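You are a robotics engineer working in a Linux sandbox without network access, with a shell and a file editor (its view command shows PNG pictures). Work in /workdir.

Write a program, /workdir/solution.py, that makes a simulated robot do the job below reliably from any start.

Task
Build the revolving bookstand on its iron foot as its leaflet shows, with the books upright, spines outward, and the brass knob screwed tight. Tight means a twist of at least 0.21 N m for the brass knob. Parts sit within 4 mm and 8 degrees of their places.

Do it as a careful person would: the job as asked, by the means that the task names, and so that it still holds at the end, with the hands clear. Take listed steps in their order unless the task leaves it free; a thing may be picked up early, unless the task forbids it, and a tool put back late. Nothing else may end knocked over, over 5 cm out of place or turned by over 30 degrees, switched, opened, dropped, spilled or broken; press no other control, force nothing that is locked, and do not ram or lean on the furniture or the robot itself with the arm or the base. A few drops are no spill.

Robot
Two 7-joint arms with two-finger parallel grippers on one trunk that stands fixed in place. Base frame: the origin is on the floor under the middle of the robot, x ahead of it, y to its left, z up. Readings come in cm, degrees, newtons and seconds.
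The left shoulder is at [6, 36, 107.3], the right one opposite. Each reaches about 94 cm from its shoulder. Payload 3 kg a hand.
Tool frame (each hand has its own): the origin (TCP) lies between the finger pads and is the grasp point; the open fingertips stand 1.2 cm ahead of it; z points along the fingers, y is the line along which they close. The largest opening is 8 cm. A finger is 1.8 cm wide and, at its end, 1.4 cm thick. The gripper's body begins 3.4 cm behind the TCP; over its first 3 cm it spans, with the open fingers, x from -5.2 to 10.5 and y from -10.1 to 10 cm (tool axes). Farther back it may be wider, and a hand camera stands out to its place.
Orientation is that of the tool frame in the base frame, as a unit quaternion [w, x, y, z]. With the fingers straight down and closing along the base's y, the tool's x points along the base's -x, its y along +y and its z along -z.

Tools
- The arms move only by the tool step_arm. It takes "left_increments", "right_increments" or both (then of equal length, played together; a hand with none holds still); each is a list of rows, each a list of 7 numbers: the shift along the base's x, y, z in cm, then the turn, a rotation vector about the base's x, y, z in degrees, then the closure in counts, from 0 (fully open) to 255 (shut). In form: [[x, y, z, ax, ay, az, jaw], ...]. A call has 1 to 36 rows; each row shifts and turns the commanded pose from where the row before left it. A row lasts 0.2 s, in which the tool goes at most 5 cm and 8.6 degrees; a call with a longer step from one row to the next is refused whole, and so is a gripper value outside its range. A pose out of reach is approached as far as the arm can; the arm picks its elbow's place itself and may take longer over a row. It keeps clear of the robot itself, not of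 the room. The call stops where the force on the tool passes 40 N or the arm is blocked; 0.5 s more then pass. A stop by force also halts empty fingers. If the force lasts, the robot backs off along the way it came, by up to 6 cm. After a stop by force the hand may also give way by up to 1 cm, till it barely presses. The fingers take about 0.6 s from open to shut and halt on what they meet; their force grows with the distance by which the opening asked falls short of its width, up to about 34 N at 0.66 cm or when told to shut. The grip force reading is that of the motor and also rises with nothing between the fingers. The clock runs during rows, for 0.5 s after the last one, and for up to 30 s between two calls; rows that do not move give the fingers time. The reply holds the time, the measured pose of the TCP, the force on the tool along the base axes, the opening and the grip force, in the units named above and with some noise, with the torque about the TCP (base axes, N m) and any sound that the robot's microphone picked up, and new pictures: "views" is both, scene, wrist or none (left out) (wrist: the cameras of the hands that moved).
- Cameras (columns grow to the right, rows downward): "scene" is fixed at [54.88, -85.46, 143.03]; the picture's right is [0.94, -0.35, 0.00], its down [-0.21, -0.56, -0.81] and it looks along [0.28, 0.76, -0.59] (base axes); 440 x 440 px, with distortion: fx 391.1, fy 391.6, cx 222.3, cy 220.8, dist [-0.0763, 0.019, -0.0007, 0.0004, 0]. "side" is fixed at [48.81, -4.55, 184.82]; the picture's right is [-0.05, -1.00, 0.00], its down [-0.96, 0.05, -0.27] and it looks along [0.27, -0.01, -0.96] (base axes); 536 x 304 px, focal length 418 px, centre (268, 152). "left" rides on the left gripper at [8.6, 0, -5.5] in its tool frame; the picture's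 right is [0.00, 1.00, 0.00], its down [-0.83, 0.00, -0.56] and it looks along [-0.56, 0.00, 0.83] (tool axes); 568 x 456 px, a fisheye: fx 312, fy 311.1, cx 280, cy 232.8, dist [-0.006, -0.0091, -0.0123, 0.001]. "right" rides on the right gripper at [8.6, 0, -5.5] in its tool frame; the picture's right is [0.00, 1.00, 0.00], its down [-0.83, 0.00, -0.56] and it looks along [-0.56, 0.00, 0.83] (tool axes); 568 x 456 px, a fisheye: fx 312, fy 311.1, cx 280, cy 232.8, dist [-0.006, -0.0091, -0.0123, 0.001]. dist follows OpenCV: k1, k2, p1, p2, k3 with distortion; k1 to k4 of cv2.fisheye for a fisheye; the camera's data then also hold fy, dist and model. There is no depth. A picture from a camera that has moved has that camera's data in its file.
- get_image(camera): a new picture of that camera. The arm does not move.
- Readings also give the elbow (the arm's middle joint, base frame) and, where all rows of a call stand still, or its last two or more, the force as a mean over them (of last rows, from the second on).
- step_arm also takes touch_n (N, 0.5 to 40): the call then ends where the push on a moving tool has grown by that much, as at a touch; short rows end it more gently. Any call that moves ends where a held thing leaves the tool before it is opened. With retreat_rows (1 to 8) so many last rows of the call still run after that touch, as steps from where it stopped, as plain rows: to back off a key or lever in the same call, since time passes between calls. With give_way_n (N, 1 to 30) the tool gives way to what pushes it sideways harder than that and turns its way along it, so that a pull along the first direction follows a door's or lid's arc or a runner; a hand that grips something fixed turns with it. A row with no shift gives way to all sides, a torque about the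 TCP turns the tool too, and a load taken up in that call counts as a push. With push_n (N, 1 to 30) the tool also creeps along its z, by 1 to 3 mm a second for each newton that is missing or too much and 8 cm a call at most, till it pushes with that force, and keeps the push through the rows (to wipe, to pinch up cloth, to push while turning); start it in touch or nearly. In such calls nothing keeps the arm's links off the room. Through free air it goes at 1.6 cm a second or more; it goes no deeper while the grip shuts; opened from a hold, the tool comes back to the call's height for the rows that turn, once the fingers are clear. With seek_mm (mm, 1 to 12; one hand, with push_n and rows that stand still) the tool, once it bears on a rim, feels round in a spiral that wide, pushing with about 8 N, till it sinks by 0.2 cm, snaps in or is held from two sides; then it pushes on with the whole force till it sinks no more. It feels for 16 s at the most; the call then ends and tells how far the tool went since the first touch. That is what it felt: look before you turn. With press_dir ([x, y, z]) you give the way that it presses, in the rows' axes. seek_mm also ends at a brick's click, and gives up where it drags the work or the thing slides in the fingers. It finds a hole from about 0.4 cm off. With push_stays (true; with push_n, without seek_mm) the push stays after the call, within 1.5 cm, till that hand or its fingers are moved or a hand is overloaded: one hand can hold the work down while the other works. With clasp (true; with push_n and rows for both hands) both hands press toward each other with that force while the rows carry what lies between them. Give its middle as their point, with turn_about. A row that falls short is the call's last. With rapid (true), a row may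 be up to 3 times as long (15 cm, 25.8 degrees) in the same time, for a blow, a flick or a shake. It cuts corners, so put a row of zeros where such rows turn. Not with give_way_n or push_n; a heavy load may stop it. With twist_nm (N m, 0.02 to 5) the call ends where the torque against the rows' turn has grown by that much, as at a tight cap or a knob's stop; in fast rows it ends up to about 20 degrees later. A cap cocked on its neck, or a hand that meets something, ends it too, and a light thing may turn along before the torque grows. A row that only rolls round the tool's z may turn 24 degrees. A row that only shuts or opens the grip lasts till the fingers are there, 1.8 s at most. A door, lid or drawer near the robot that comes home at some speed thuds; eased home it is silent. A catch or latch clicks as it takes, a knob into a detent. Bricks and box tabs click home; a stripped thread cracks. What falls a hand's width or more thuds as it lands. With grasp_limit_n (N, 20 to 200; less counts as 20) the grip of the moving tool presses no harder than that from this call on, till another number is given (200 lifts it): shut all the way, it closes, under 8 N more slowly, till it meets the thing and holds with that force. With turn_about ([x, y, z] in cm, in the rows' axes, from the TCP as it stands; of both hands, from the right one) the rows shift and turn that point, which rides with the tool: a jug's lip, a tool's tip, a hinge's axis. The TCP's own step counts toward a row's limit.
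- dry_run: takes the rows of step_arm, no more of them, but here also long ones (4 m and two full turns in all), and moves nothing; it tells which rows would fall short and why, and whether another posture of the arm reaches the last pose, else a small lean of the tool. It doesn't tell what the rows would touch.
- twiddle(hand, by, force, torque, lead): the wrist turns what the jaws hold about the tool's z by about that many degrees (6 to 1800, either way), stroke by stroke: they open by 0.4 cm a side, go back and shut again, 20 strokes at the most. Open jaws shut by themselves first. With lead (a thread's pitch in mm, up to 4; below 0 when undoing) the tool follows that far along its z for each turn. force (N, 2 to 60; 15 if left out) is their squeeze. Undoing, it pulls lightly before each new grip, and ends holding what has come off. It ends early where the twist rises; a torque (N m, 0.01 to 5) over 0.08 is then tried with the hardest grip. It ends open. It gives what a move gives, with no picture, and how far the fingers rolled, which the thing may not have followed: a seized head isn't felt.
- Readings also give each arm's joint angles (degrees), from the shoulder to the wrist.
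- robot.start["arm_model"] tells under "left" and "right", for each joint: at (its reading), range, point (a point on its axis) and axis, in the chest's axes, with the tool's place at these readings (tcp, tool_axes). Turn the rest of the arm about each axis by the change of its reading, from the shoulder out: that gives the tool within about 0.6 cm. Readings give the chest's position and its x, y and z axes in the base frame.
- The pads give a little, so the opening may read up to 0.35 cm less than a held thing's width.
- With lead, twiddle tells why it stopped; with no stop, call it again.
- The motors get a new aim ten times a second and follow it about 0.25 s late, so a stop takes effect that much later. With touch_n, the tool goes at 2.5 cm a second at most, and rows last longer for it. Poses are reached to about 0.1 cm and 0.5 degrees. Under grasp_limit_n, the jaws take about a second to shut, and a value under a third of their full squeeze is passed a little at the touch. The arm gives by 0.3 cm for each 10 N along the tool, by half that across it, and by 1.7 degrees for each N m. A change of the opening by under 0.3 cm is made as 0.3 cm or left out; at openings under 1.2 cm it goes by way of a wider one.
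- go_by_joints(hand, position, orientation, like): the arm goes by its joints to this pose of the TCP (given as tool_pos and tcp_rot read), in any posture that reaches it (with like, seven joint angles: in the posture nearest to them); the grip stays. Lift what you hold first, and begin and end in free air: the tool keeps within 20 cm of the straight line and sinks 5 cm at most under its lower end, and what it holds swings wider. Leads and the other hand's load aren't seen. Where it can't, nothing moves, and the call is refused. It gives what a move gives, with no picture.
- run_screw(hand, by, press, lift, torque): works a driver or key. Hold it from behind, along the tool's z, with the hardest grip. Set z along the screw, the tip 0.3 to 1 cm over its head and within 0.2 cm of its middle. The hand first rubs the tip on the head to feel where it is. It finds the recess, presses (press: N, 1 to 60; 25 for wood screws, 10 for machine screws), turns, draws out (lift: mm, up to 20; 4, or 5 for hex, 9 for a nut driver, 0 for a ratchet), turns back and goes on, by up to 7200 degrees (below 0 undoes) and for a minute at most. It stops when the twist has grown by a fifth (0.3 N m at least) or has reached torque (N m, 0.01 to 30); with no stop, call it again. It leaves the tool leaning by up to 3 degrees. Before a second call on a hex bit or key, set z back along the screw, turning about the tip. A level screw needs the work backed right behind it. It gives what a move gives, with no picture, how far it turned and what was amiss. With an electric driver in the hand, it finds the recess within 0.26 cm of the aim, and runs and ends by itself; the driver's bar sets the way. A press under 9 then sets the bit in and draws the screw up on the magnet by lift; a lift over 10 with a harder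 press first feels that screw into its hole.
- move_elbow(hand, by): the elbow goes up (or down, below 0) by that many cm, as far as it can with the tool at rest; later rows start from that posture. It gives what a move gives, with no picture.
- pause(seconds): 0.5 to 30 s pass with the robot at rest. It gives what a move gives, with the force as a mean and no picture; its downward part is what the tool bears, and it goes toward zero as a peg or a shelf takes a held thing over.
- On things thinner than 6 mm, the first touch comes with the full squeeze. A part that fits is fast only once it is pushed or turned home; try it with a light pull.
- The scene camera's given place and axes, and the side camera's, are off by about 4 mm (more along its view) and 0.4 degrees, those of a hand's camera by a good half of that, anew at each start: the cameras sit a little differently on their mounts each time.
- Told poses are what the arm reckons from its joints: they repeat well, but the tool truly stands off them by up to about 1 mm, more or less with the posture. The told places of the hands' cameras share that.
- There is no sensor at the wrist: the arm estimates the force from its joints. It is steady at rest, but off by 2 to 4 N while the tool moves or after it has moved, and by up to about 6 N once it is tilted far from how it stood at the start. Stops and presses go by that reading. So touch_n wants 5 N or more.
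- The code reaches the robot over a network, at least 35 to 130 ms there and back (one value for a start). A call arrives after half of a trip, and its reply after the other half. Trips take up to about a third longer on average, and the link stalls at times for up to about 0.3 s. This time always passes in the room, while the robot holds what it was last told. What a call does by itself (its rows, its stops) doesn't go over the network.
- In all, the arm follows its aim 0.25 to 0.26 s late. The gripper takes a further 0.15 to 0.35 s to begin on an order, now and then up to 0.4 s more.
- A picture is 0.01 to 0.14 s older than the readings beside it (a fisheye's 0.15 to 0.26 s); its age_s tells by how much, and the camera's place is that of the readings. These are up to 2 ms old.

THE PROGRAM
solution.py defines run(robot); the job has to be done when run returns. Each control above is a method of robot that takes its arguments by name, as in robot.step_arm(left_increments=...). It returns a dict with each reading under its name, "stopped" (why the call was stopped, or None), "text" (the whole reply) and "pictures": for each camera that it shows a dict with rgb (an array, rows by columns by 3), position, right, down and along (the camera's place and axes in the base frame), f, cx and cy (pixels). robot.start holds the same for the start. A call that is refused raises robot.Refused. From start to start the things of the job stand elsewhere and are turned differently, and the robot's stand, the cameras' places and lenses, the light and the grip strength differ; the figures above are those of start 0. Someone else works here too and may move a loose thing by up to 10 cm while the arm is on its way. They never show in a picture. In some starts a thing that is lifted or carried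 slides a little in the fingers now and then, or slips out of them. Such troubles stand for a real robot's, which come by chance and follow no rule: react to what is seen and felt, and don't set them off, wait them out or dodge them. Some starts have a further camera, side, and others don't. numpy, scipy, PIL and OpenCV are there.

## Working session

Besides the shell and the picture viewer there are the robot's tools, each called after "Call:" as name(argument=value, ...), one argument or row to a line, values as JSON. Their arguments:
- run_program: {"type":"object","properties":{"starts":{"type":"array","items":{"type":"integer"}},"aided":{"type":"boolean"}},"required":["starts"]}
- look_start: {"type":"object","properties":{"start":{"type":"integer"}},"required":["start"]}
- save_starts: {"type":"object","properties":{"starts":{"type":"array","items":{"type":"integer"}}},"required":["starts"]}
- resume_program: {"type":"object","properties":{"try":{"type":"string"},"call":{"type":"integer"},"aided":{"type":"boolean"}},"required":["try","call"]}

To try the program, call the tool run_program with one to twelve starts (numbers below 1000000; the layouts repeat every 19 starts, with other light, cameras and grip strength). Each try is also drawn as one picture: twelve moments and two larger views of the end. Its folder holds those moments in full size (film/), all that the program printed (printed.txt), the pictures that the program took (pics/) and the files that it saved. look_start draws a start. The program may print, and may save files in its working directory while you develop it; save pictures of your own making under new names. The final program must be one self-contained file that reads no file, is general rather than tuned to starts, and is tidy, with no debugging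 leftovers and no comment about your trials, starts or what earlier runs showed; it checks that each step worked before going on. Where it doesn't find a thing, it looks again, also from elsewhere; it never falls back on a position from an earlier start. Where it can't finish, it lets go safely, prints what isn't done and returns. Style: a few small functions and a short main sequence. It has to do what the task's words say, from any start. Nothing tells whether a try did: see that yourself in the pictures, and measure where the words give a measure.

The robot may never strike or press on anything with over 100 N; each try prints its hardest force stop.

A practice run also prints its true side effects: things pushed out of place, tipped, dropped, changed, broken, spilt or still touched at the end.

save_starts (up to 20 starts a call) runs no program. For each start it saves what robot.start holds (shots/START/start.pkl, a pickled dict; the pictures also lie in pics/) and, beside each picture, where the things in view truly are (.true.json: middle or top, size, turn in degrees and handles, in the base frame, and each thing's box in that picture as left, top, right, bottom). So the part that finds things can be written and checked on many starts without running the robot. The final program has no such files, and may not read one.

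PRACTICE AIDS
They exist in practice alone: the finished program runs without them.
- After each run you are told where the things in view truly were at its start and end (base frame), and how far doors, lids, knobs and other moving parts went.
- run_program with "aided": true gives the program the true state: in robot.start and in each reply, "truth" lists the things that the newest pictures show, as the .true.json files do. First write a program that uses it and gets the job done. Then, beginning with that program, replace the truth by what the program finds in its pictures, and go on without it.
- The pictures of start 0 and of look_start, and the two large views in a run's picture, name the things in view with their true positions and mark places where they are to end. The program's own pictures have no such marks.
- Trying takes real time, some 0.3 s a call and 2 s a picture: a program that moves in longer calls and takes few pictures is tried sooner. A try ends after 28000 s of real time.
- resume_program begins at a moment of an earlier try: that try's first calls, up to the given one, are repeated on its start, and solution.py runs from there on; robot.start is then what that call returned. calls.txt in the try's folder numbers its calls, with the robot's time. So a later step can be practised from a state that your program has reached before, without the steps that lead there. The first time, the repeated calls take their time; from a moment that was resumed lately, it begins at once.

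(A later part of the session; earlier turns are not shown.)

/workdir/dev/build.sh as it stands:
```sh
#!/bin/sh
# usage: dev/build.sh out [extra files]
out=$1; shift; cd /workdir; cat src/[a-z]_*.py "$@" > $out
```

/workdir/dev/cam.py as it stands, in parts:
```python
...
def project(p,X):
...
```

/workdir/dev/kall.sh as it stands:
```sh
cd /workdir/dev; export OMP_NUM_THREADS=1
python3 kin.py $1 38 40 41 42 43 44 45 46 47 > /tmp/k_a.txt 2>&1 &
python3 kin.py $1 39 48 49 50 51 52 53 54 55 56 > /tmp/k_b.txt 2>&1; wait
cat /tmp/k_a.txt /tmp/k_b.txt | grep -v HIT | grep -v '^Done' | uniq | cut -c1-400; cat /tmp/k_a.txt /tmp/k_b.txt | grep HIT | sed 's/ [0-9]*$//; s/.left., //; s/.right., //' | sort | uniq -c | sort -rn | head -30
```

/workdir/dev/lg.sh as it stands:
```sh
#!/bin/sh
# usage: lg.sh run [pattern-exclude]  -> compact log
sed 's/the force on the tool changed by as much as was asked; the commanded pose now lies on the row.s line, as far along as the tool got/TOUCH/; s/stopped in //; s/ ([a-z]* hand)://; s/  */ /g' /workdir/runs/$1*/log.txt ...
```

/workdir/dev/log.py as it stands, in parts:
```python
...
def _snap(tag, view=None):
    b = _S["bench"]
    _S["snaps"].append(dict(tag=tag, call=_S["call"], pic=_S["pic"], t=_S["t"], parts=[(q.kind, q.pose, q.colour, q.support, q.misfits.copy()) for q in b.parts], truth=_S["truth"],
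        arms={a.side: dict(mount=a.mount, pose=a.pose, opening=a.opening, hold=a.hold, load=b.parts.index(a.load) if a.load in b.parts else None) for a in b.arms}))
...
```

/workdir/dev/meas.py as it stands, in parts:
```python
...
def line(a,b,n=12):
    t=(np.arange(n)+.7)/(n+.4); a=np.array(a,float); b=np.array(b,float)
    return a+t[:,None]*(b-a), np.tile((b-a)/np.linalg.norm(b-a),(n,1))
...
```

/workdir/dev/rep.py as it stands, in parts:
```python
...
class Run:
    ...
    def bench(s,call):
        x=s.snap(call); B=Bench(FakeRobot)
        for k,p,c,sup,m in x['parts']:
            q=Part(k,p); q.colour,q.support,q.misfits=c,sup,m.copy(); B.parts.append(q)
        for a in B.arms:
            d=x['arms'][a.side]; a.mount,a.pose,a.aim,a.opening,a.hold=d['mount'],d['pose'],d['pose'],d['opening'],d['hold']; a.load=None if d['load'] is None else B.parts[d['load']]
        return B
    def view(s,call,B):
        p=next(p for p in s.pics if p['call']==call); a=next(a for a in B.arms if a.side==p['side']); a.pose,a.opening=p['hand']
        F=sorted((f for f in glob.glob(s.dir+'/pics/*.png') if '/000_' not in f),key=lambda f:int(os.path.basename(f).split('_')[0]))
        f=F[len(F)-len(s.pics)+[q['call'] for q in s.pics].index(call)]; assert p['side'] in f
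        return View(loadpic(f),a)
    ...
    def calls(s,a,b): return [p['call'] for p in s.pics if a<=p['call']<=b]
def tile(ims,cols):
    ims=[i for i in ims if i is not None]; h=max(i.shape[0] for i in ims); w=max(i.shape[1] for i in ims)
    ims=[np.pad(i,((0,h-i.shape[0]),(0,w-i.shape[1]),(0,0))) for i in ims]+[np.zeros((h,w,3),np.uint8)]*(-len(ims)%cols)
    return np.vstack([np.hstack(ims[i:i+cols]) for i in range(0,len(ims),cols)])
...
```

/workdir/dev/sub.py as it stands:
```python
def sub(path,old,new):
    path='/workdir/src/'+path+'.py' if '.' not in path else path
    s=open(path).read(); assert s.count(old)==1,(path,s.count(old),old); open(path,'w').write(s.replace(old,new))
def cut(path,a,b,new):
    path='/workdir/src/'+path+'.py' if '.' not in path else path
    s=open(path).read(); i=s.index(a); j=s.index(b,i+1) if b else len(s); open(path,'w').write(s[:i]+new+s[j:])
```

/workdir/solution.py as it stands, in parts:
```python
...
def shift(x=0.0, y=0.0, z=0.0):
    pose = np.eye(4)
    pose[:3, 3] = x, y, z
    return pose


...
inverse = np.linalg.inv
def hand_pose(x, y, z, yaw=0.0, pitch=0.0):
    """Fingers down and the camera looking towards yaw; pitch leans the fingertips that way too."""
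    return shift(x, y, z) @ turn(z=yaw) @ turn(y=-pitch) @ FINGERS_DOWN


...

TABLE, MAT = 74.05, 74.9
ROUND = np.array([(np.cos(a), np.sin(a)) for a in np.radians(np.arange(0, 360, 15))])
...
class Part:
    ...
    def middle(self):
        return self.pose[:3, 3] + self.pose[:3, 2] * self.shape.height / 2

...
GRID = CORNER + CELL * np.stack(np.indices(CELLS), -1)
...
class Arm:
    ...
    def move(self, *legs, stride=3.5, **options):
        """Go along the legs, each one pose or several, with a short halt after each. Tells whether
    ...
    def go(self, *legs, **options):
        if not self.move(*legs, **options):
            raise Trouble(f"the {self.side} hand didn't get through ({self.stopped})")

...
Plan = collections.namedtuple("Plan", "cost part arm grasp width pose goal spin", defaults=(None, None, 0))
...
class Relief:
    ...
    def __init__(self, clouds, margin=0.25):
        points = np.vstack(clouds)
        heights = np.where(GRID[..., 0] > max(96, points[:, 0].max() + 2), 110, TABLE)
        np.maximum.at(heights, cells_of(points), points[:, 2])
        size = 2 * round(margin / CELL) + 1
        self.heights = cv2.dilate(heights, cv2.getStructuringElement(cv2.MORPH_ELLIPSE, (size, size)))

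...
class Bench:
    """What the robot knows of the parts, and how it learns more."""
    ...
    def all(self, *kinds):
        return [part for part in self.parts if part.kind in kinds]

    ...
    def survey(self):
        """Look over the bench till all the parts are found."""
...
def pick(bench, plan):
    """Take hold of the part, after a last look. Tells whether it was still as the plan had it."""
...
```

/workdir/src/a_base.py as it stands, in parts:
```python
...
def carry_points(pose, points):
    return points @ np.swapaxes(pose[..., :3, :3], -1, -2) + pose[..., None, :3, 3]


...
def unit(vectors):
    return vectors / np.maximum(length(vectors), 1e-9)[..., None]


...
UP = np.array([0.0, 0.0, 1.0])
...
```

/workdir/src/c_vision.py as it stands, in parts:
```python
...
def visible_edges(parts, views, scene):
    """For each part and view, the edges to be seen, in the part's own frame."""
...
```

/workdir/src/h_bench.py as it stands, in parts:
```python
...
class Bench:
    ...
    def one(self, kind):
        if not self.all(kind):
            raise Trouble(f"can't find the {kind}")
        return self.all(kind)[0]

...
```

View /workdir/v/a.png

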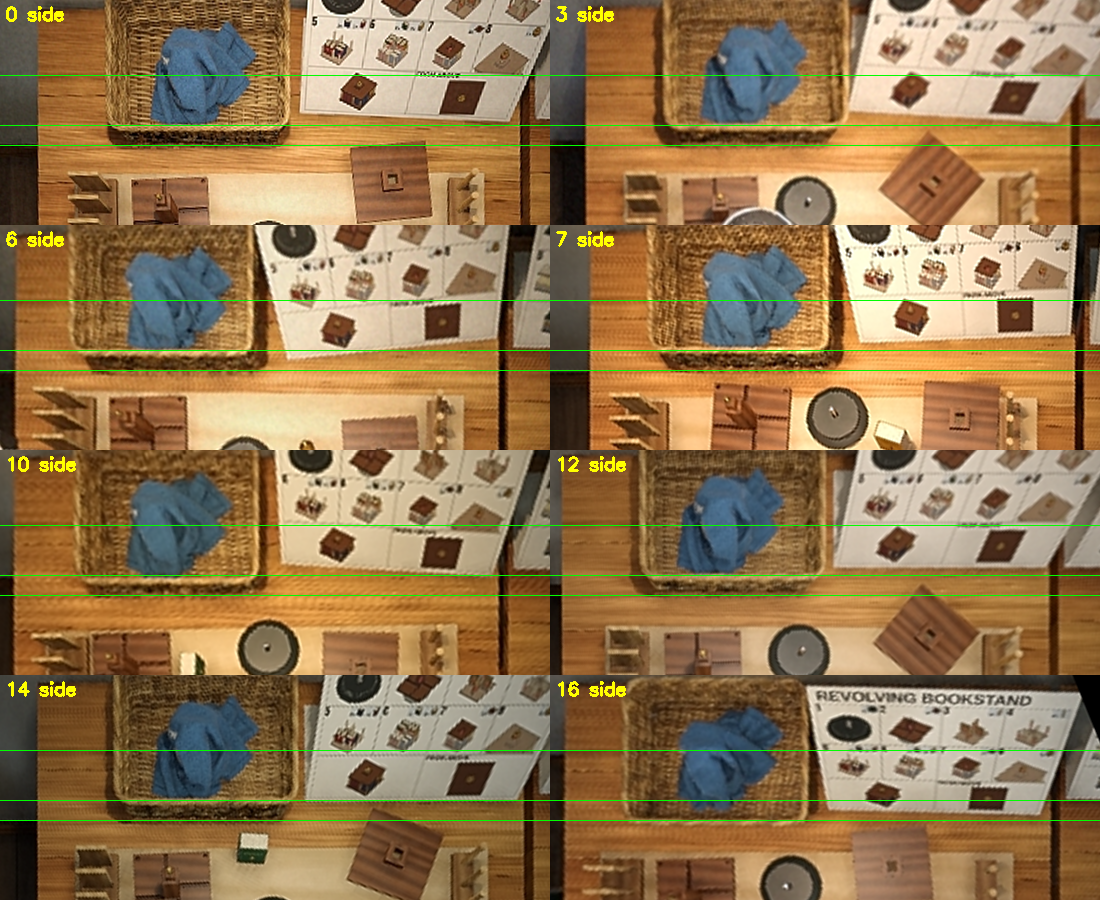

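```bash
cd /workdir/dev; python3 - <<'EOF'
from sub import *
sub('g_plan','''        heights = np.where(GRID[..., 0] > max(96, points[:, 0].max() + 2), 110, TABLE)
''','''        heights = np.where(GRID[..., 0] > 95.3, BASKET, TABLE)
''')
sub('b_shapes','TABLE, MAT = 74.05, 74.9','TABLE, MAT, BASKET = 74.05, 74.9, 84.0')
EOF
sh kall.sh -r | grep -v "bend\|Rkno:ok\|^[0-9]* cpu" | cut -c1-150; cd ..; dev/build.sh solution.py dev/log.py
```

```text
    ['Lshe:ok(15)'] travel>park right [ 71.34 -14.13  85.82] yaw -0 lean 25 [53.7 13.5 49. ]
    ['Lboo:aside(60)'] pick>travel left [63.57 27.82 96.27] yaw -77 lean 25 [ 41.6  11.5 -61.4]
    ['Lboo:aside(60)'] carry>travel left [88.04 -1.17 83.08] yaw -155 lean 58 [ 70.5  13.5 -99.7]
      1     HIT ('tour>park', 'unreachable', 'roll')
      1     HIT ('screw_on>steady_stand>travel', 'unreachable', 'roll')
      1     HIT ('carry>travel', 'unreachable', 'span')
```

Call:
run_program(
  starts=[19,1],
  aided=true,
)

```text
start 19: the program ran to its end; ended at 2055 s after 1048 calls; force stops 0; side effects: none; picture: runs/026_start19/film.png
truly, at the start (base frame, cm): iron foot middle [74.1, -4.2, 77.4], turned -142.0 degrees; turning shelf middle [81.0, 15.0, 81.6], turned -88.0 degrees; divider panel middle [73.5, 29.5, 79.8], turned -90.0 degrees; divider panel middle [77.8, 29.5, 79.8], turned -90.0 degrees; divider panel middle [82.1, 29.5, 79.8], turned -90.0 degrees; divider panel middle [86.4, 29.5, 79.8], turned -90.0 degrees; corner post middle [73.5, -42.0, 80.1], turned -90.0 degrees; corner post middle [77.8, -42.0, 80.1], turned -90.0 degrees; corner post middle [82.1, -42.0, 80.1], turned -90.0 degrees; corner post middle [86.4, -42.0, 80.1], turned -90.0 degrees; red miniature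 book middle [60.0, 12.1, 78.7], turned 31.0 degrees; red miniature book middle [60.6, -32.8, 78.7], turned -90.0 degrees; blue miniature book middle [72.4, -23.7, 78.7], turned 62.0 degrees; blue miniature book middle [69.0, 25.9, 78.7], turned -13.0 degrees; yellow miniature book middle [57.6, -6.2, 78.7], turned 137.0 degrees; yellow miniature book middle [70.3, -32.3, 78.7], turned -177.0 degrees
truly, at the end (base frame, cm): iron foot middle [74.1, -4.2, 77.4], turned -142.0 degrees; turning shelf middle [74.1, -4.2, 83.6], turned 136.0 degrees; divider panel middle [78.1, -6.6, 82.0], turned -44.0 degrees; divider panel middle [70.2, -1.9, 82.0], turned -44.0 degrees; divider panel middle [71.6, -8.1, 82.1], turned -134.0 degrees; divider panel middle [76.4, -0.3, 82.0], turned 46.0 degrees; corner post middle [64.8, -4.3, 82.1], turned 150.0 degrees; corner post middle [89.5, -55.6, 74.7], turned 136.0 degrees; corner post middle [85.7, -37.2, 75.5], turned -85.0 degrees; corner post middle [99.9, -44.3, 74.7], turned -3.0 degrees; red miniature book middle [60.0, 12.1, 78.7], turned 31.0 degrees; red miniature book middle [60.6, -32.8, 78.7], turned -90.0 degrees; blue miniature book middle [72.4, -23.7, 78.7], turned 62.0 degrees; blue miniature book middle [69.0, 25.9, 78.7], turned -13.0 degrees; yellow miniature book middle [57.6, -6.2, 78.7], turned 137.0 degrees; yellow miniature book middle [69.1, -29.8, 78.7], turned -149.0 degrees
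the post doesn't go into its place
the post doesn't go into its place
the fingers missed the post
the fingers missed the post
the fingers missed the post
the fingers missed the post
the fingers missed the post
the post isn't where it was expected
no way to take the post to its place
the divider isn't where it was expected
no way to take the post to its place
no way to take the post to its place
the post isn't where it was expected
the post isn't where it was expected
no way to take the post to its place
no way to take the post to its place
Not in place: post, post, post, blue book, blue book, red book, red book, green book, green book, yellow book, yellow book, top, knob

start 1: the program ran to its end; ended at 2981 s after 1620 calls; force stops 0; side effects: none; picture: runs/026_start1/film.png
truly, at the start (base frame, cm): iron foot middle [80.8, -5.0, 77.4], turned 101.0 degrees; turning shelf middle [82.9, 13.8, 81.6], turned -89.0 degrees; divider panel middle [75.6, 28.4, 79.8], turned -91.0 degrees; divider panel middle [79.9, 28.3, 79.8], turned -91.0 degrees; divider panel middle [84.2, 28.3, 79.8], turned -91.0 degrees; divider panel middle [88.5, 28.2, 79.8], turned -91.0 degrees; corner post middle [74.6, -43.1, 80.1], turned -91.0 degrees; corner post middle [78.9, -43.2, 80.1], turned -91.0 degrees; corner post middle [83.2, -43.2, 80.1], turned -91.0 degrees; corner post middle [87.5, -43.3, 80.1], turned -91.0 degrees; red miniature book middle [59.6, 10.4, 78.7], turned 35.0 degrees; red miniature book middle [66.1, -33.7, 78.7], turned 90.0 degrees; blue miniature book middle [64.9, -21.5, 78.7], turned -91.0 degrees; blue miniature book middle [62.8, 21.6, 78.7], turned -156.0 degrees; yellow miniature book middle [67.1, 4.1, 78.7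], turned 124.0 degrees; yellow miniature book middle [64.5, -42.1, 78.7], turned -126.0 degrees
truly, at the end (base frame, cm): iron foot middle [79.0, -7.0, 77.4], turned 131.0 degrees; turning shelf middle [79.0, -6.9, 83.6], turned -151.0 degrees; divider panel middle [82.4, -3.7, 82.0], turned -150.0 degrees; divider panel middle [75.9, -3.6, 82.0], turned -60.0 degrees; divider panel middle [82.2, -10.2, 82.0], turned -61.0 degrees; divider panel middle [75.7, -10.1, 82.0], turned 29.0 degrees; corner post middle [89.3, 2.3, 75.5], turned -92.0 degrees; corner post middle [79.6, -48.0, 76.0], turned 132.0 degrees; corner post middle [70.7, 3.1, 75.6], turned -17.0 degrees; corner post middle [77.0, -14.0, 82.2], turned 172.0 degrees; red miniature book middle [59.7, 10.4, 78.7], turned 35.0 degrees; red miniature book middle [66.1, -33.7, 78.7], turned 90.0 degrees; blue miniature book middle [70.8, 14.5, 78.7], turned 120.0 degrees; blue miniature book middle [62.8, 21.6, 78.7], turned -156.0 degrees; yellow miniature book middle [67.2, 4.1, 78.7], turned 124.0 degrees; yellow miniature book middle [64.5, -42.1, 78.7], turned -126.0 degrees
the post slipped out of the fingers
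the post doesn't go into its place
the post doesn't go into its place
the left hand didn't get through (out of reach)
the stand isn't where it was
the right hand didn't get through (out of reach)
the right hand didn't get through (out of reach)
the fingers missed the post
the post doesn't go into its place
the post isn't where it was expected
the post isn't where it was expected
the fingers missed the post
the right hand didn't get through (out of reach)
the right hand didn't get through (out of reach)
no way to take the post to its place
no way to take the post to its place
no way to take the post to its place
the fingers missed the post
no way to take the post to its place
no way to take the post to its place
no way to take the post to its place
Not in place: post, post, post, post, blue book, blue book, red book, red book, green book, green book, yellow book, yellow book, top, knob
```

```bash
cd /workdir; dev/lg.sh 026_start19 | grep -c "height_over"; dev/lg.sh 026_start19 | awk '/follow.*post/{p=1} !p&&/height_over/{print} p{print; if(++n>42)exit}' | cut -c1-170; echo; dev/lg.sh 026_start1/ | awk '/follow.*post/{exit} /height_over/{printf "%s ",$5}'
```

```text
37
 108 c50 -> height_over -0.11 F[ 1.6 0.3 -0.4]
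 133 c70 -> height_over 0.13 F[1.7 0.4 2.7]
 161 c89 -> height_over 0.05 F[0.3 0.3 2. ]
 223 c123 -> height_over -0.01 F[1.5 0. 2.6]
 295 c163 -> height_over 0.09 F[-0.7 -0.1 3.3]
 298 c166 follow right post PLACE cost 0.0 [77.81 -41.98 75.39 y77.5 t0.0] -> [64.61 -4.37 77.25 y151.2 t0.0]
 298 c166 pick w1.2
 308 c170 -> confirm post [77.79 -41.93 75.39 y92.0 t0.0] s0.60/24 T[-0.01 0.07 -0.01]
 312 c172 -> pick True o1.22 [77.79 -41.97 84.41 y-58.3 t0.4]
 313 c174 -> look_at_load s0.57/22 dhold [ 0.06 0. -0.05 0.07 0.01 -0.01]
 320 c176 insert 
 320 c177 -> look_at_load s0.60/22 dhold [-0. 0.07 -0.08 -0.25 -0.5 -0.02]
 320 c177 -> sight shelf [74.15 -4.18 76.79 y136.2 t0.0] s0.81/93 T[ 0.14 0.02 -0.11] | rel [1.00 -1.06 1.70 y-75.4 t0.8]
 322 c179 -> look_at_load s0.61/22 dhold [ 0.06 0.03 -0.09 -0.17 -0.7 -0.05]
 322 c179 -> sight shelf [74.07 -4.22 76.81 y136.3 t0.0] s0.79/106 T[ 0.07 -0.01 -0.09] | rel [-0.01 0.05 1.28 y-75.2 t0.7]
 323 c180 -> steer err [ 0.03 0. -0.06 -0.11 -0.05 0.25]
 324 c181 * r 5 row 3 TOUCH [64.95, -4.43, 87.3] F [0.0, -0.8, 0.4] o 1.22
 324 c182 -> height_over 1.02 F[ 0. -0.8 0.4]
 325 c184 -> look_at_load s0.60/22 dhold [ 0.18 0.06 -0.14 -0.27 -0.16 -0.04]
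 325 c184 -> sight shelf [74.10 -4.17 76.81 y136.2 t0.0] s0.79/106 T[ 0.1 0.03 -0.09] | rel [0.10 -0.08 1.42 y-75.2 t0.6]
 329 c188 -> steer err [-0.05 -0.04 -0.09 0.02 0.11 -0.23]
 330 c189 * r 5 row 3 TOUCH [65.04, -4.38, 87.31] F [-0.2, -0.6, 1.4] o 1.22
 330 c190 -> height_over 1.11 F[-0.2 -0.6 1.4]
 331 c192 -> look_at_load s0.62/22 dhold [ 0.24 0.07 -0.17 -0.27 0.01 -0.03]
 331 c192 -> sight shelf [74.12 -4.16 76.82 y136.2 t0.0] s0.80/106 T[ 0.13 0.04 -0.08] | rel [0.00 -0.03 1.37 y-74.8 t0.1]
 334 c195 -> steer err [-0. -0.01 -0.11 0.14 0.06 -0.24]
 336 c196 * r 5 row 3 TOUCH [65.06, -4.38, 87.33] F [0.5, 0.0, 2.6] o 1.22
 336 c197 -> height_over 1.13 F[0.5 0. 2.6]
 337 c199 -> look_at_load s0.60/22 dhold [ 0.28 0.05 -0.17 -0.16 -0.08 -0.03]
 337 c199 -> sight shelf [74.17 -4.18 76.82 y136.0 t0.0] s0.80/105 T[ 0.07 0.02 -0.08] | rel [0.13 -0.06 1.36 y-75.0 t0.2]
 339 c201 -> steer err [ 0.02 -0.02 -0.1 0.13 -0.19 -0.01]
 340 c202 * r 5 row 4 TOUCH [65.28, -4.31, 87.27] F [1.1, -0.2, 3.9] o 1.22
 340 c203 -> height_over 1.13 F[ 1.1 -0.2 3.9]
 341 c205 -> look_at_load s0.60/22 dhold [ 0.34 0. -0.22 0.01 0.3 -0.07]
 341 c205 -> sight shelf [74.20 -4.18 76.82 y135.9 t0.1] s0.78/106 T[ 0.11 0.02 -0.08] | rel [0.08 -0.03 1.20 y-74.9 t0.5]
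 342 c206 -> steer err [-0.03 -0.01 -0.13 0.07 -0.1 -0.13]
 343 c207 * r 5 row 4 TOUCH [65.27, -4.35, 87.25] F [0.0, 0.7, 4.1] o 1.22
 343 c208 -> height_over 1.17 F[0. 0.7 4.1]
 344 c210 -> look_at_load s0.68/22 dhold [ 0.55 0.02 -0.26 0.01 1.27 -0.05]
 344 c210 -> sight shelf [74.21 -4.20 76.83 y135.9 t0.1] s0.79/107 T[ 0.12 0. -0.07] | rel [0.24 -0.16 1.23 y-74.9 t1.1]
 348 c214 -> steer err [-0.06 0. -0.11 -0.28 0.2 0. ]
 350 c215 * r 5 row 4 TOUCH [65.35, -4.5, 87.19] F [0.9, 0.6, 2.8] o 1.22
 350 c216 -> height_over 1.19 F[0.9 0.6 2.8]
 351 c218 -> look_at_load s0.68/22 dhold [ 0.58 0.01 -0.31 0.02 1.47 -0.05]
 351 c218 -> sight shelf [74.23 -4.15 76.82 y136.8 t0.1] s0.80/105 T[ 0.13 0.06 -0.08] | rel [0.04 -0.01 1.25 y-75.8 t0.1]
 353 c220 -> steer err [-0.01 -0. -0.19 -0.16 -0. 0.31]
 354 c221 * r 5 row 4 TOUCH [65.39, -4.38, 87.13] F [0.7, 0.9, 3.0] o 1.22
 354 c222 -> height_over 1.19 F[0.7 0.9 3. ]
sed: can't read /workdir/runs/026_start1/*/log.txt: No such file or directory
```

```bash
cd /workdir/dev
cat > t22.py <<'EOF'
from rep import *
R=Run('026_start19'); ims=[]
for c in (174,179,218):
    B=R.bench(c); v=R.view(c,B); a=v.arm; k=3.6
    A=np.array([[k,0,200-k*280],[0,k,-k*185]])
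    raw=cv2.warpAffine((255*(v.rgb[:,:,::-1]/255.)**.6).astype(np.uint8),A,(400,800),flags=cv2.INTER_CUBIC); im=raw.copy()
    parts=[a.load,B.one('shelf')]
    for i,_,p,t,w in visible_edges(parts,[v],B.parts):
        for u in v.project(carry_points(parts[i].pose,p))@A[:,:2].T+A[:,2]: cv2.circle(im,(int(u[0]*16),int(u[1]*16)),20,(0,255,0) if i==0 else (255,255,0),-1,cv2.LINE_AA,4)
    ims+=[raw,im] if c==179 else [im]; print(a.hold[:3,3], a.mount[:3,3])
cv2.imwrite('/workdir/v/a.png',tile(ims,4))
EOF
python3 t22.py; sed -i 's#/workdir/runs/$1\*/log.txt#$(ls -d /workdir/runs/$1* | head -1)/log.txt#' lg.sh; ./lg.sh 026_start1 | awk '/follow.*post/{exit} /height_over/{printf "%s ",$5}'
```

```text
[0.15 0.03 8.97] [ 0.1  -0.09  0.07]
[0.15 0.06 8.93] [ 0.1  -0.09  0.07]
[0.67 0.04 8.71] [ 0.1  -0.09  0.07]
-0.06 0.00 1.04 0.04 0.05 0.04 
```

View /workdir/v/a.png

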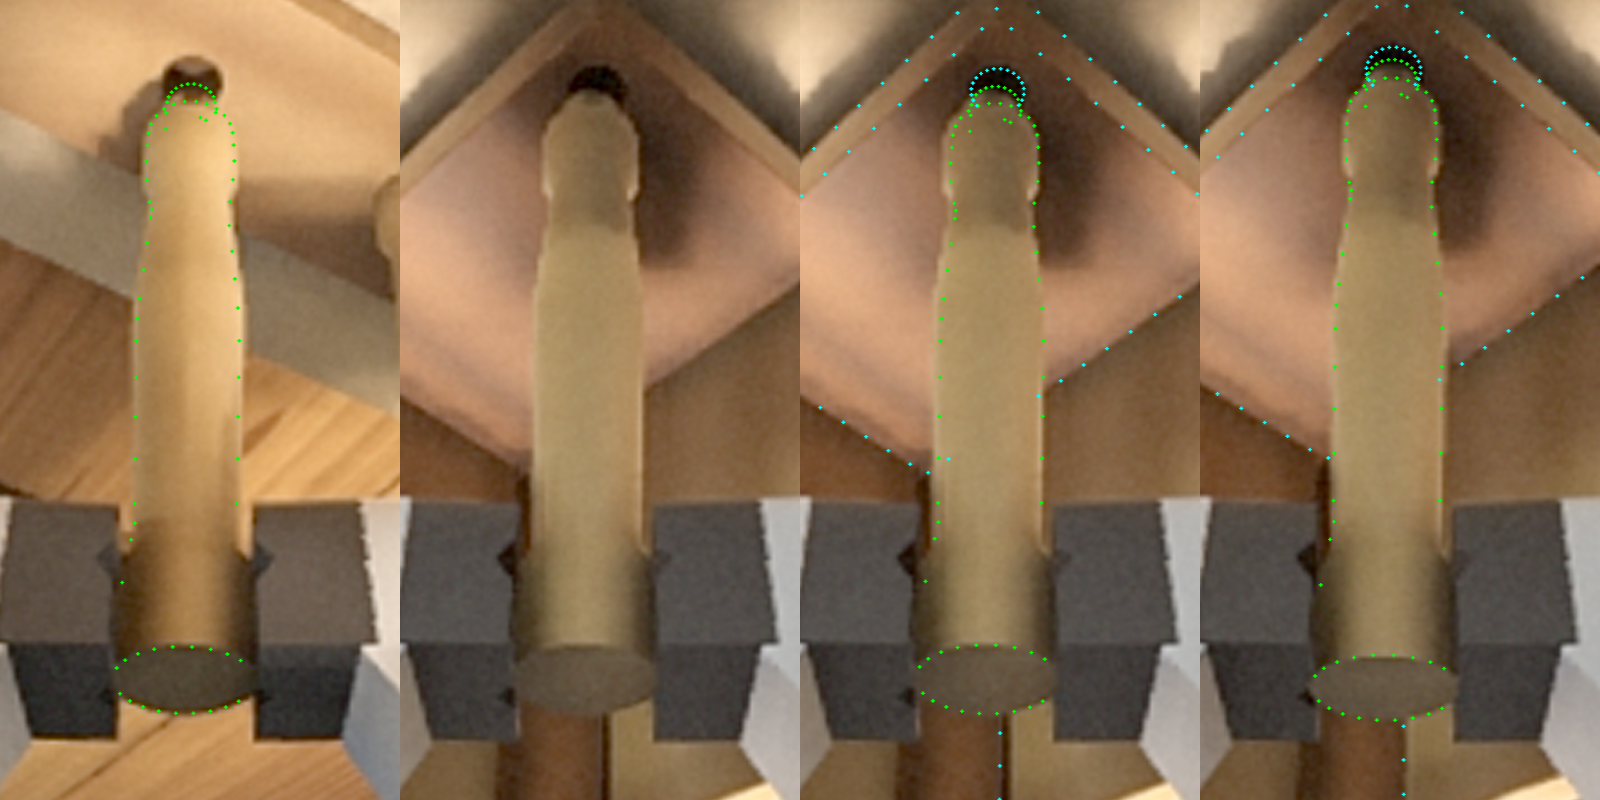

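```bash
cd /workdir; cat > dev/x1.py <<'EOF'


def dev_run(robot):
    B = Bench(robot); L, R = B.arms
    B.survey()
    def cam_at(arm, eye, yaw, pitch=56):
        h = hand_pose(0, 0, 0, yaw, pitch); return shift(*(np.array(eye) - carry_points(h, np.array([[8.6, 0, -5.5]]))[0])) @ h
    k = B.one("knob").middle()
    R.go(hand_pose(48, -30, 96, 0, 30))
    for d, yaw, p in ((15, 0, 50), (14, 35, 45), (13, -35, 40)):
        el = np.radians(56 - p); eye = k + d * np.r_[-np.cos(np.radians(yaw)) * np.cos(el), -np.sin(np.radians(yaw)) * np.cos(el), np.sin(el)]
        h = cam_at(R, eye, yaw, p)
        R.move(shift(z=8) @ h, h, touch_n=12); R.view(); R.move(shift(z=8) @ R.aim); _snap("knob")
    R.move(hand_pose(50, -30, 98))
    post = min(B.all("post"), key=lambda q: q.pose[0, 3])
    plan = Plan(0, post, R, inverse(post.pose) @ hand_pose(*post.pose[:3, 3] + (0, 0, 9.0)), 1.2)
    pick(B, plan)
    for dz in (0.0, 1.0, 1.0, 2.0):
        R.go(shift(z=dz) @ R.aim); R.view(); _snap("lift")
    R.go(shift(z=12) @ R.aim, hand_pose(64, -12, 103)); R.view(); _snap("held")
    for eye in ((64, 2, 95), (64, 4, 98), (64, 1, 93.5)):
        L.move(cam_at(L, eye, -90)); L.view(); _snap("side")
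    R.go(hand_pose(64, -12, 103, 90)); L.view(); R.view(); _snap("side")
    L.move(shift(y=15) @ L.aim)
EOF
dev/build.sh solution.py dev/log.py dev/x1.py
```

```text
(no output)
```

Call:
run_program(
  starts=[19],
)

```text
start 19: the program ran to its end; ended at 154 s after 67 calls; force stops 0; side effects: case post is still touched; picture: runs/027_start19/film.png
truly, at the start (base frame, cm): iron foot middle [74.1, -4.2, 77.4], turned -142.0 degrees; turning shelf middle [81.0, 15.0, 81.6], turned -88.0 degrees; divider panel middle [73.5, 29.5, 79.8], turned -90.0 degrees; divider panel middle [77.8, 29.5, 79.8], turned -90.0 degrees; divider panel middle [82.1, 29.5, 79.8], turned -90.0 degrees; divider panel middle [86.4, 29.5, 79.8], turned -90.0 degrees; corner post middle [73.5, -42.0, 80.1], turned -90.0 degrees; corner post middle [77.8, -42.0, 80.1], turned -90.0 degrees; corner post middle [82.1, -42.0, 80.1], turned -90.0 degrees; corner post middle [86.4, -42.0, 80.1], turned -90.0 degrees; red miniature book middle [60.0, 12.1, 78.7], turned 31.0 degrees; red miniature book middle [60.6, -32.8, 78.7], turned -90.0 degrees; blue miniature book middle [72.4, -23.7, 78.7], turned 62.0 degrees; blue miniature book middle [69.0, 25.9, 78.7], turned -13.0 degrees; yellow miniature book middle [57.6, -6.2, 78.7], turned 137.0 degrees; yellow miniature book middle [70.3, -32.3, 78.7], turned -177.0 degrees
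truly, at the end (base frame, cm): iron foot middle [74.1, -4.2, 77.4], turned -142.0 degrees; turning shelf middle [81.0, 15.0, 81.6], turned -88.0 degrees; divider panel middle [73.5, 29.5, 79.8], turned -90.0 degrees; divider panel middle [77.8, 29.5, 79.8], turned -90.0 degrees; divider panel middle [82.1, 29.5, 79.8], turned -90.0 degrees; divider panel middle [86.4, 29.5, 79.8], turned -90.0 degrees; corner post middle [64.1, -12.0, 98.7], turned -6.0 degrees; corner post middle [77.8, -42.0, 80.1], turned -90.0 degrees; corner post middle [82.1, -42.0, 80.1], turned -90.0 degrees; corner post middle [86.4, -42.0, 80.1], turned -90.0 degrees; red miniature book middle [60.0, 12.1, 78.7], turned 31.0 degrees; red miniature book middle [60.6, -32.8, 78.7], turned -90.0 degrees; blue miniature book middle [72.4, -23.7, 78.7], turned 62.0 degrees; blue miniature book middle [69.0, 25.9, 78.7], turned -13.0 degrees; yellow miniature book middle [57.6, -6.2, 78.7], turned 137.0 degrees; yellow miniature book middle [70.3, -32.3, 78.7], turned -177.0 degrees
```

```bash
cd /workdir/dev; ./lg.sh 027; python3 - <<'EOF'
from rep import *
R=Run('027'); C=[p['call'] for p in R.pics][12:]; print([(p['call'],p['side']) for p in R.pics[12:]])
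ims=[]
for c in C[:3]+C[-5:-1]:
    B=R.bench(c); v=R.view(c,B); q=B.one('knob') if c in C[:3] else B.arms[1].load
    m=q.middle() if q.kind=='knob' else q.pose[:3,3]+4.5*UP; side=unit(np.cross(UP,m-v.eye)); up=unit(np.cross(m-v.eye,side)) if q.kind=='knob' else UP
    s=70; a,b=np.meshgrid(np.arange(-(150 if q.kind=='knob' else 80),(150 if q.kind=='knob' else 80))/s,np.arange(380,-380,-1)/s)
    uv=v.project((m-a[...,None]*side+b[...,None]*up).reshape(-1,3)).reshape(*a.shape,2).astype(np.float32)
    im=cv2.remap((255*(v.rgb[:,:,::-1]/255.)**.6).astype(np.uint8),uv,None,cv2.INTER_CUBIC)
    if q.kind=='post':
        for z in range(10): cv2.line(im,(0,int(380-(z-4.5)*s)),(12,int(380-(z-4.5)*s)),(0,255,0))
    ims.append(im)
cv2.imwrite('/workdir/v/a.png',np.hstack(ims))
EOF
```

```text
 52 c28 recognise 12 views
 52 c28 -> recognise True placed 0; weak/tilted: knob [55.50 -27.61 74.51 y-2.2 t4.9] s0.40/135 
 103 c34 * r 36 row 34 the arm was blocked (forearm on something outside) [51.57, -29.16, 89.19] F [1.2, 0.2, -0.1] o 8.0
 110 c37 * r 36 row 26 (row 26: joint 7 at its end (1 is at the shoulder); short by 0.3 cm and 7.0 degrees) [53.34, -26.44, 89.99] F [1.0, 1.0, 1.0] o 8.0
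 124 c41 pick w1.2
 130 c45 -> confirm post [73.44 -41.95 75.39 y107.4 t0.0] s0.69/24 
 134 c47 -> pick True o1.22 [73.47 -42.01 84.38 y5.8 t0.2]
 154 c67 END cpu 24 pics 26
[(32, 'right'), (35, 'right'), (38, 'right'), (45, 'right'), (49, 'right'), (51, 'right'), (53, 'right'), (55, 'right'), (57, 'right'), (59, 'left'), (61, 'left'), (63, 'left'), (65, 'left'), (66, 'right')]
```

View /workdir/v/a.png

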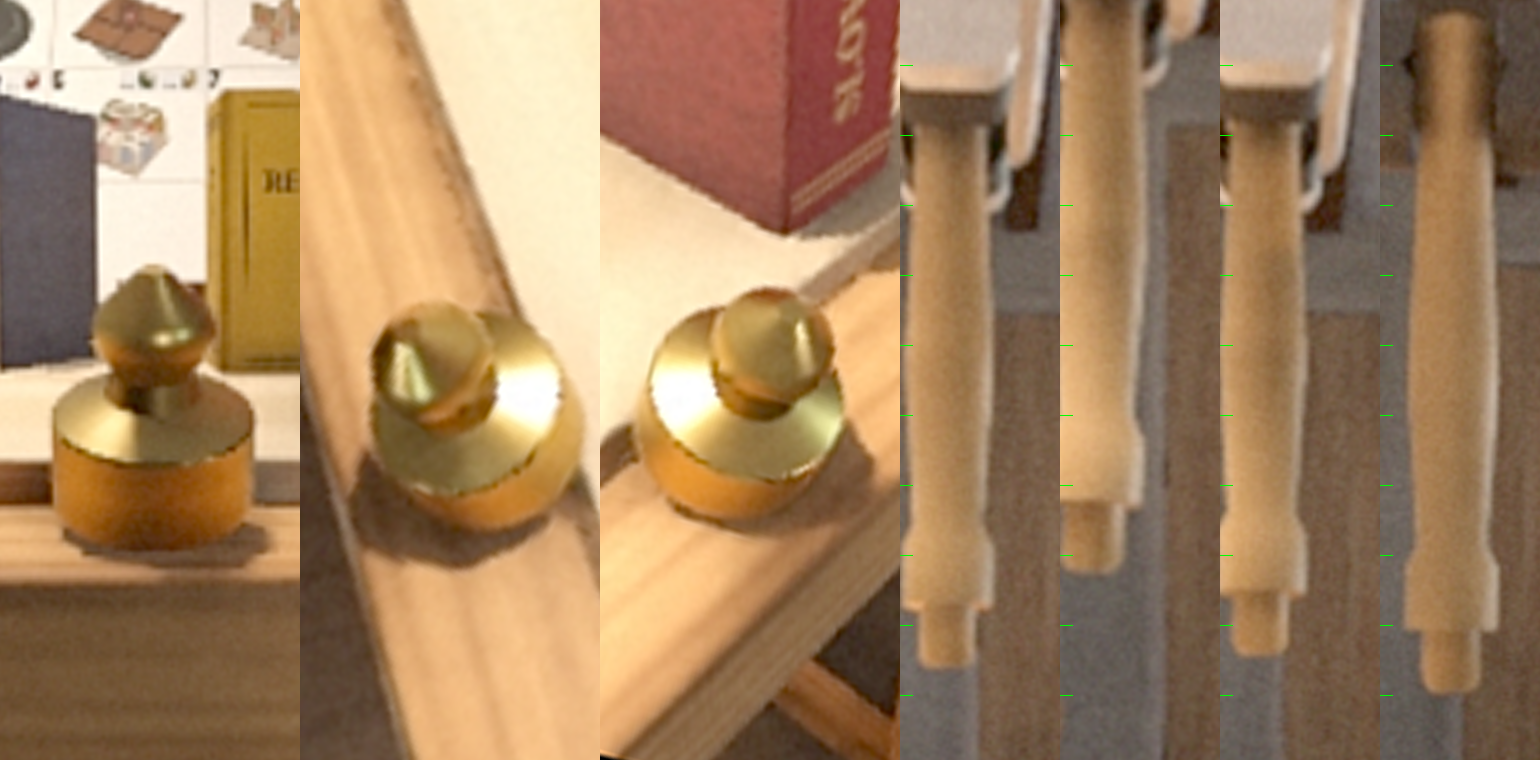

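```bash
cd /workdir && wc -l src/*.py && ls dev runs
```

```text
   92 src/a_base.py
  150 src/b_shapes.py
  274 src/c_vision.py
  107 src/d_arm.py
   61 src/e_books.py
  103 src/f_find.py
  152 src/g_plan.py
  205 src/h_bench.py
  200 src/i_hands.py
  226 src/j_job.py
 1570 total
dev:
P_left.pkl
P_right.pkl
build.sh
cam.py
e1.py
e2.py
e3.py
e4.py
e5.py
e6.py
e7.py
e8.py
e9.py
k1.py
k2.py
k3.py
kall.sh
kin.py
lay
lg.sh
log.py
m1.py
m2.py
m3.py
m4.py
m5.py
m6.py
m7.py
meas.py
mont.py
off.py
rep.py
s1.py
s2.py
sub.py
t1.py
t10.py
t11.py
t12.py
t2.py
t20.py
t21.py
t22.py
t3.py
t4.py
t5.py
t6.py
t7.py
t8.py
t9.py
x1.py
xlib.py

runs:
002_start13
003_start0
004_start0
005_start0
006_start0
007_start0
008_start0
009_start0
010_start0
011_start0
012_start0
013_start0
013_start1
013_start19
013_start2
013_start20
013_start3
013_start4
013_start5
014_start19
015_start19
016_start19
017_start19
018_start19
019_start38
019_start39
019_start40
019_start41
019_start42
019_start43
019_start44
019_start45
019_start46
019_start47
020_start48
020_start49
020_start50
020_start51
020_start52
020_start53
020_start54
020_start55
020_start56
021_start0
022_start57
022_start59
022_start62
022_start64
022_start68
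022_start70
022_start73
022_start74
023_start19
024_start19
025_start19
026_start1
026_start19
027_start19
```

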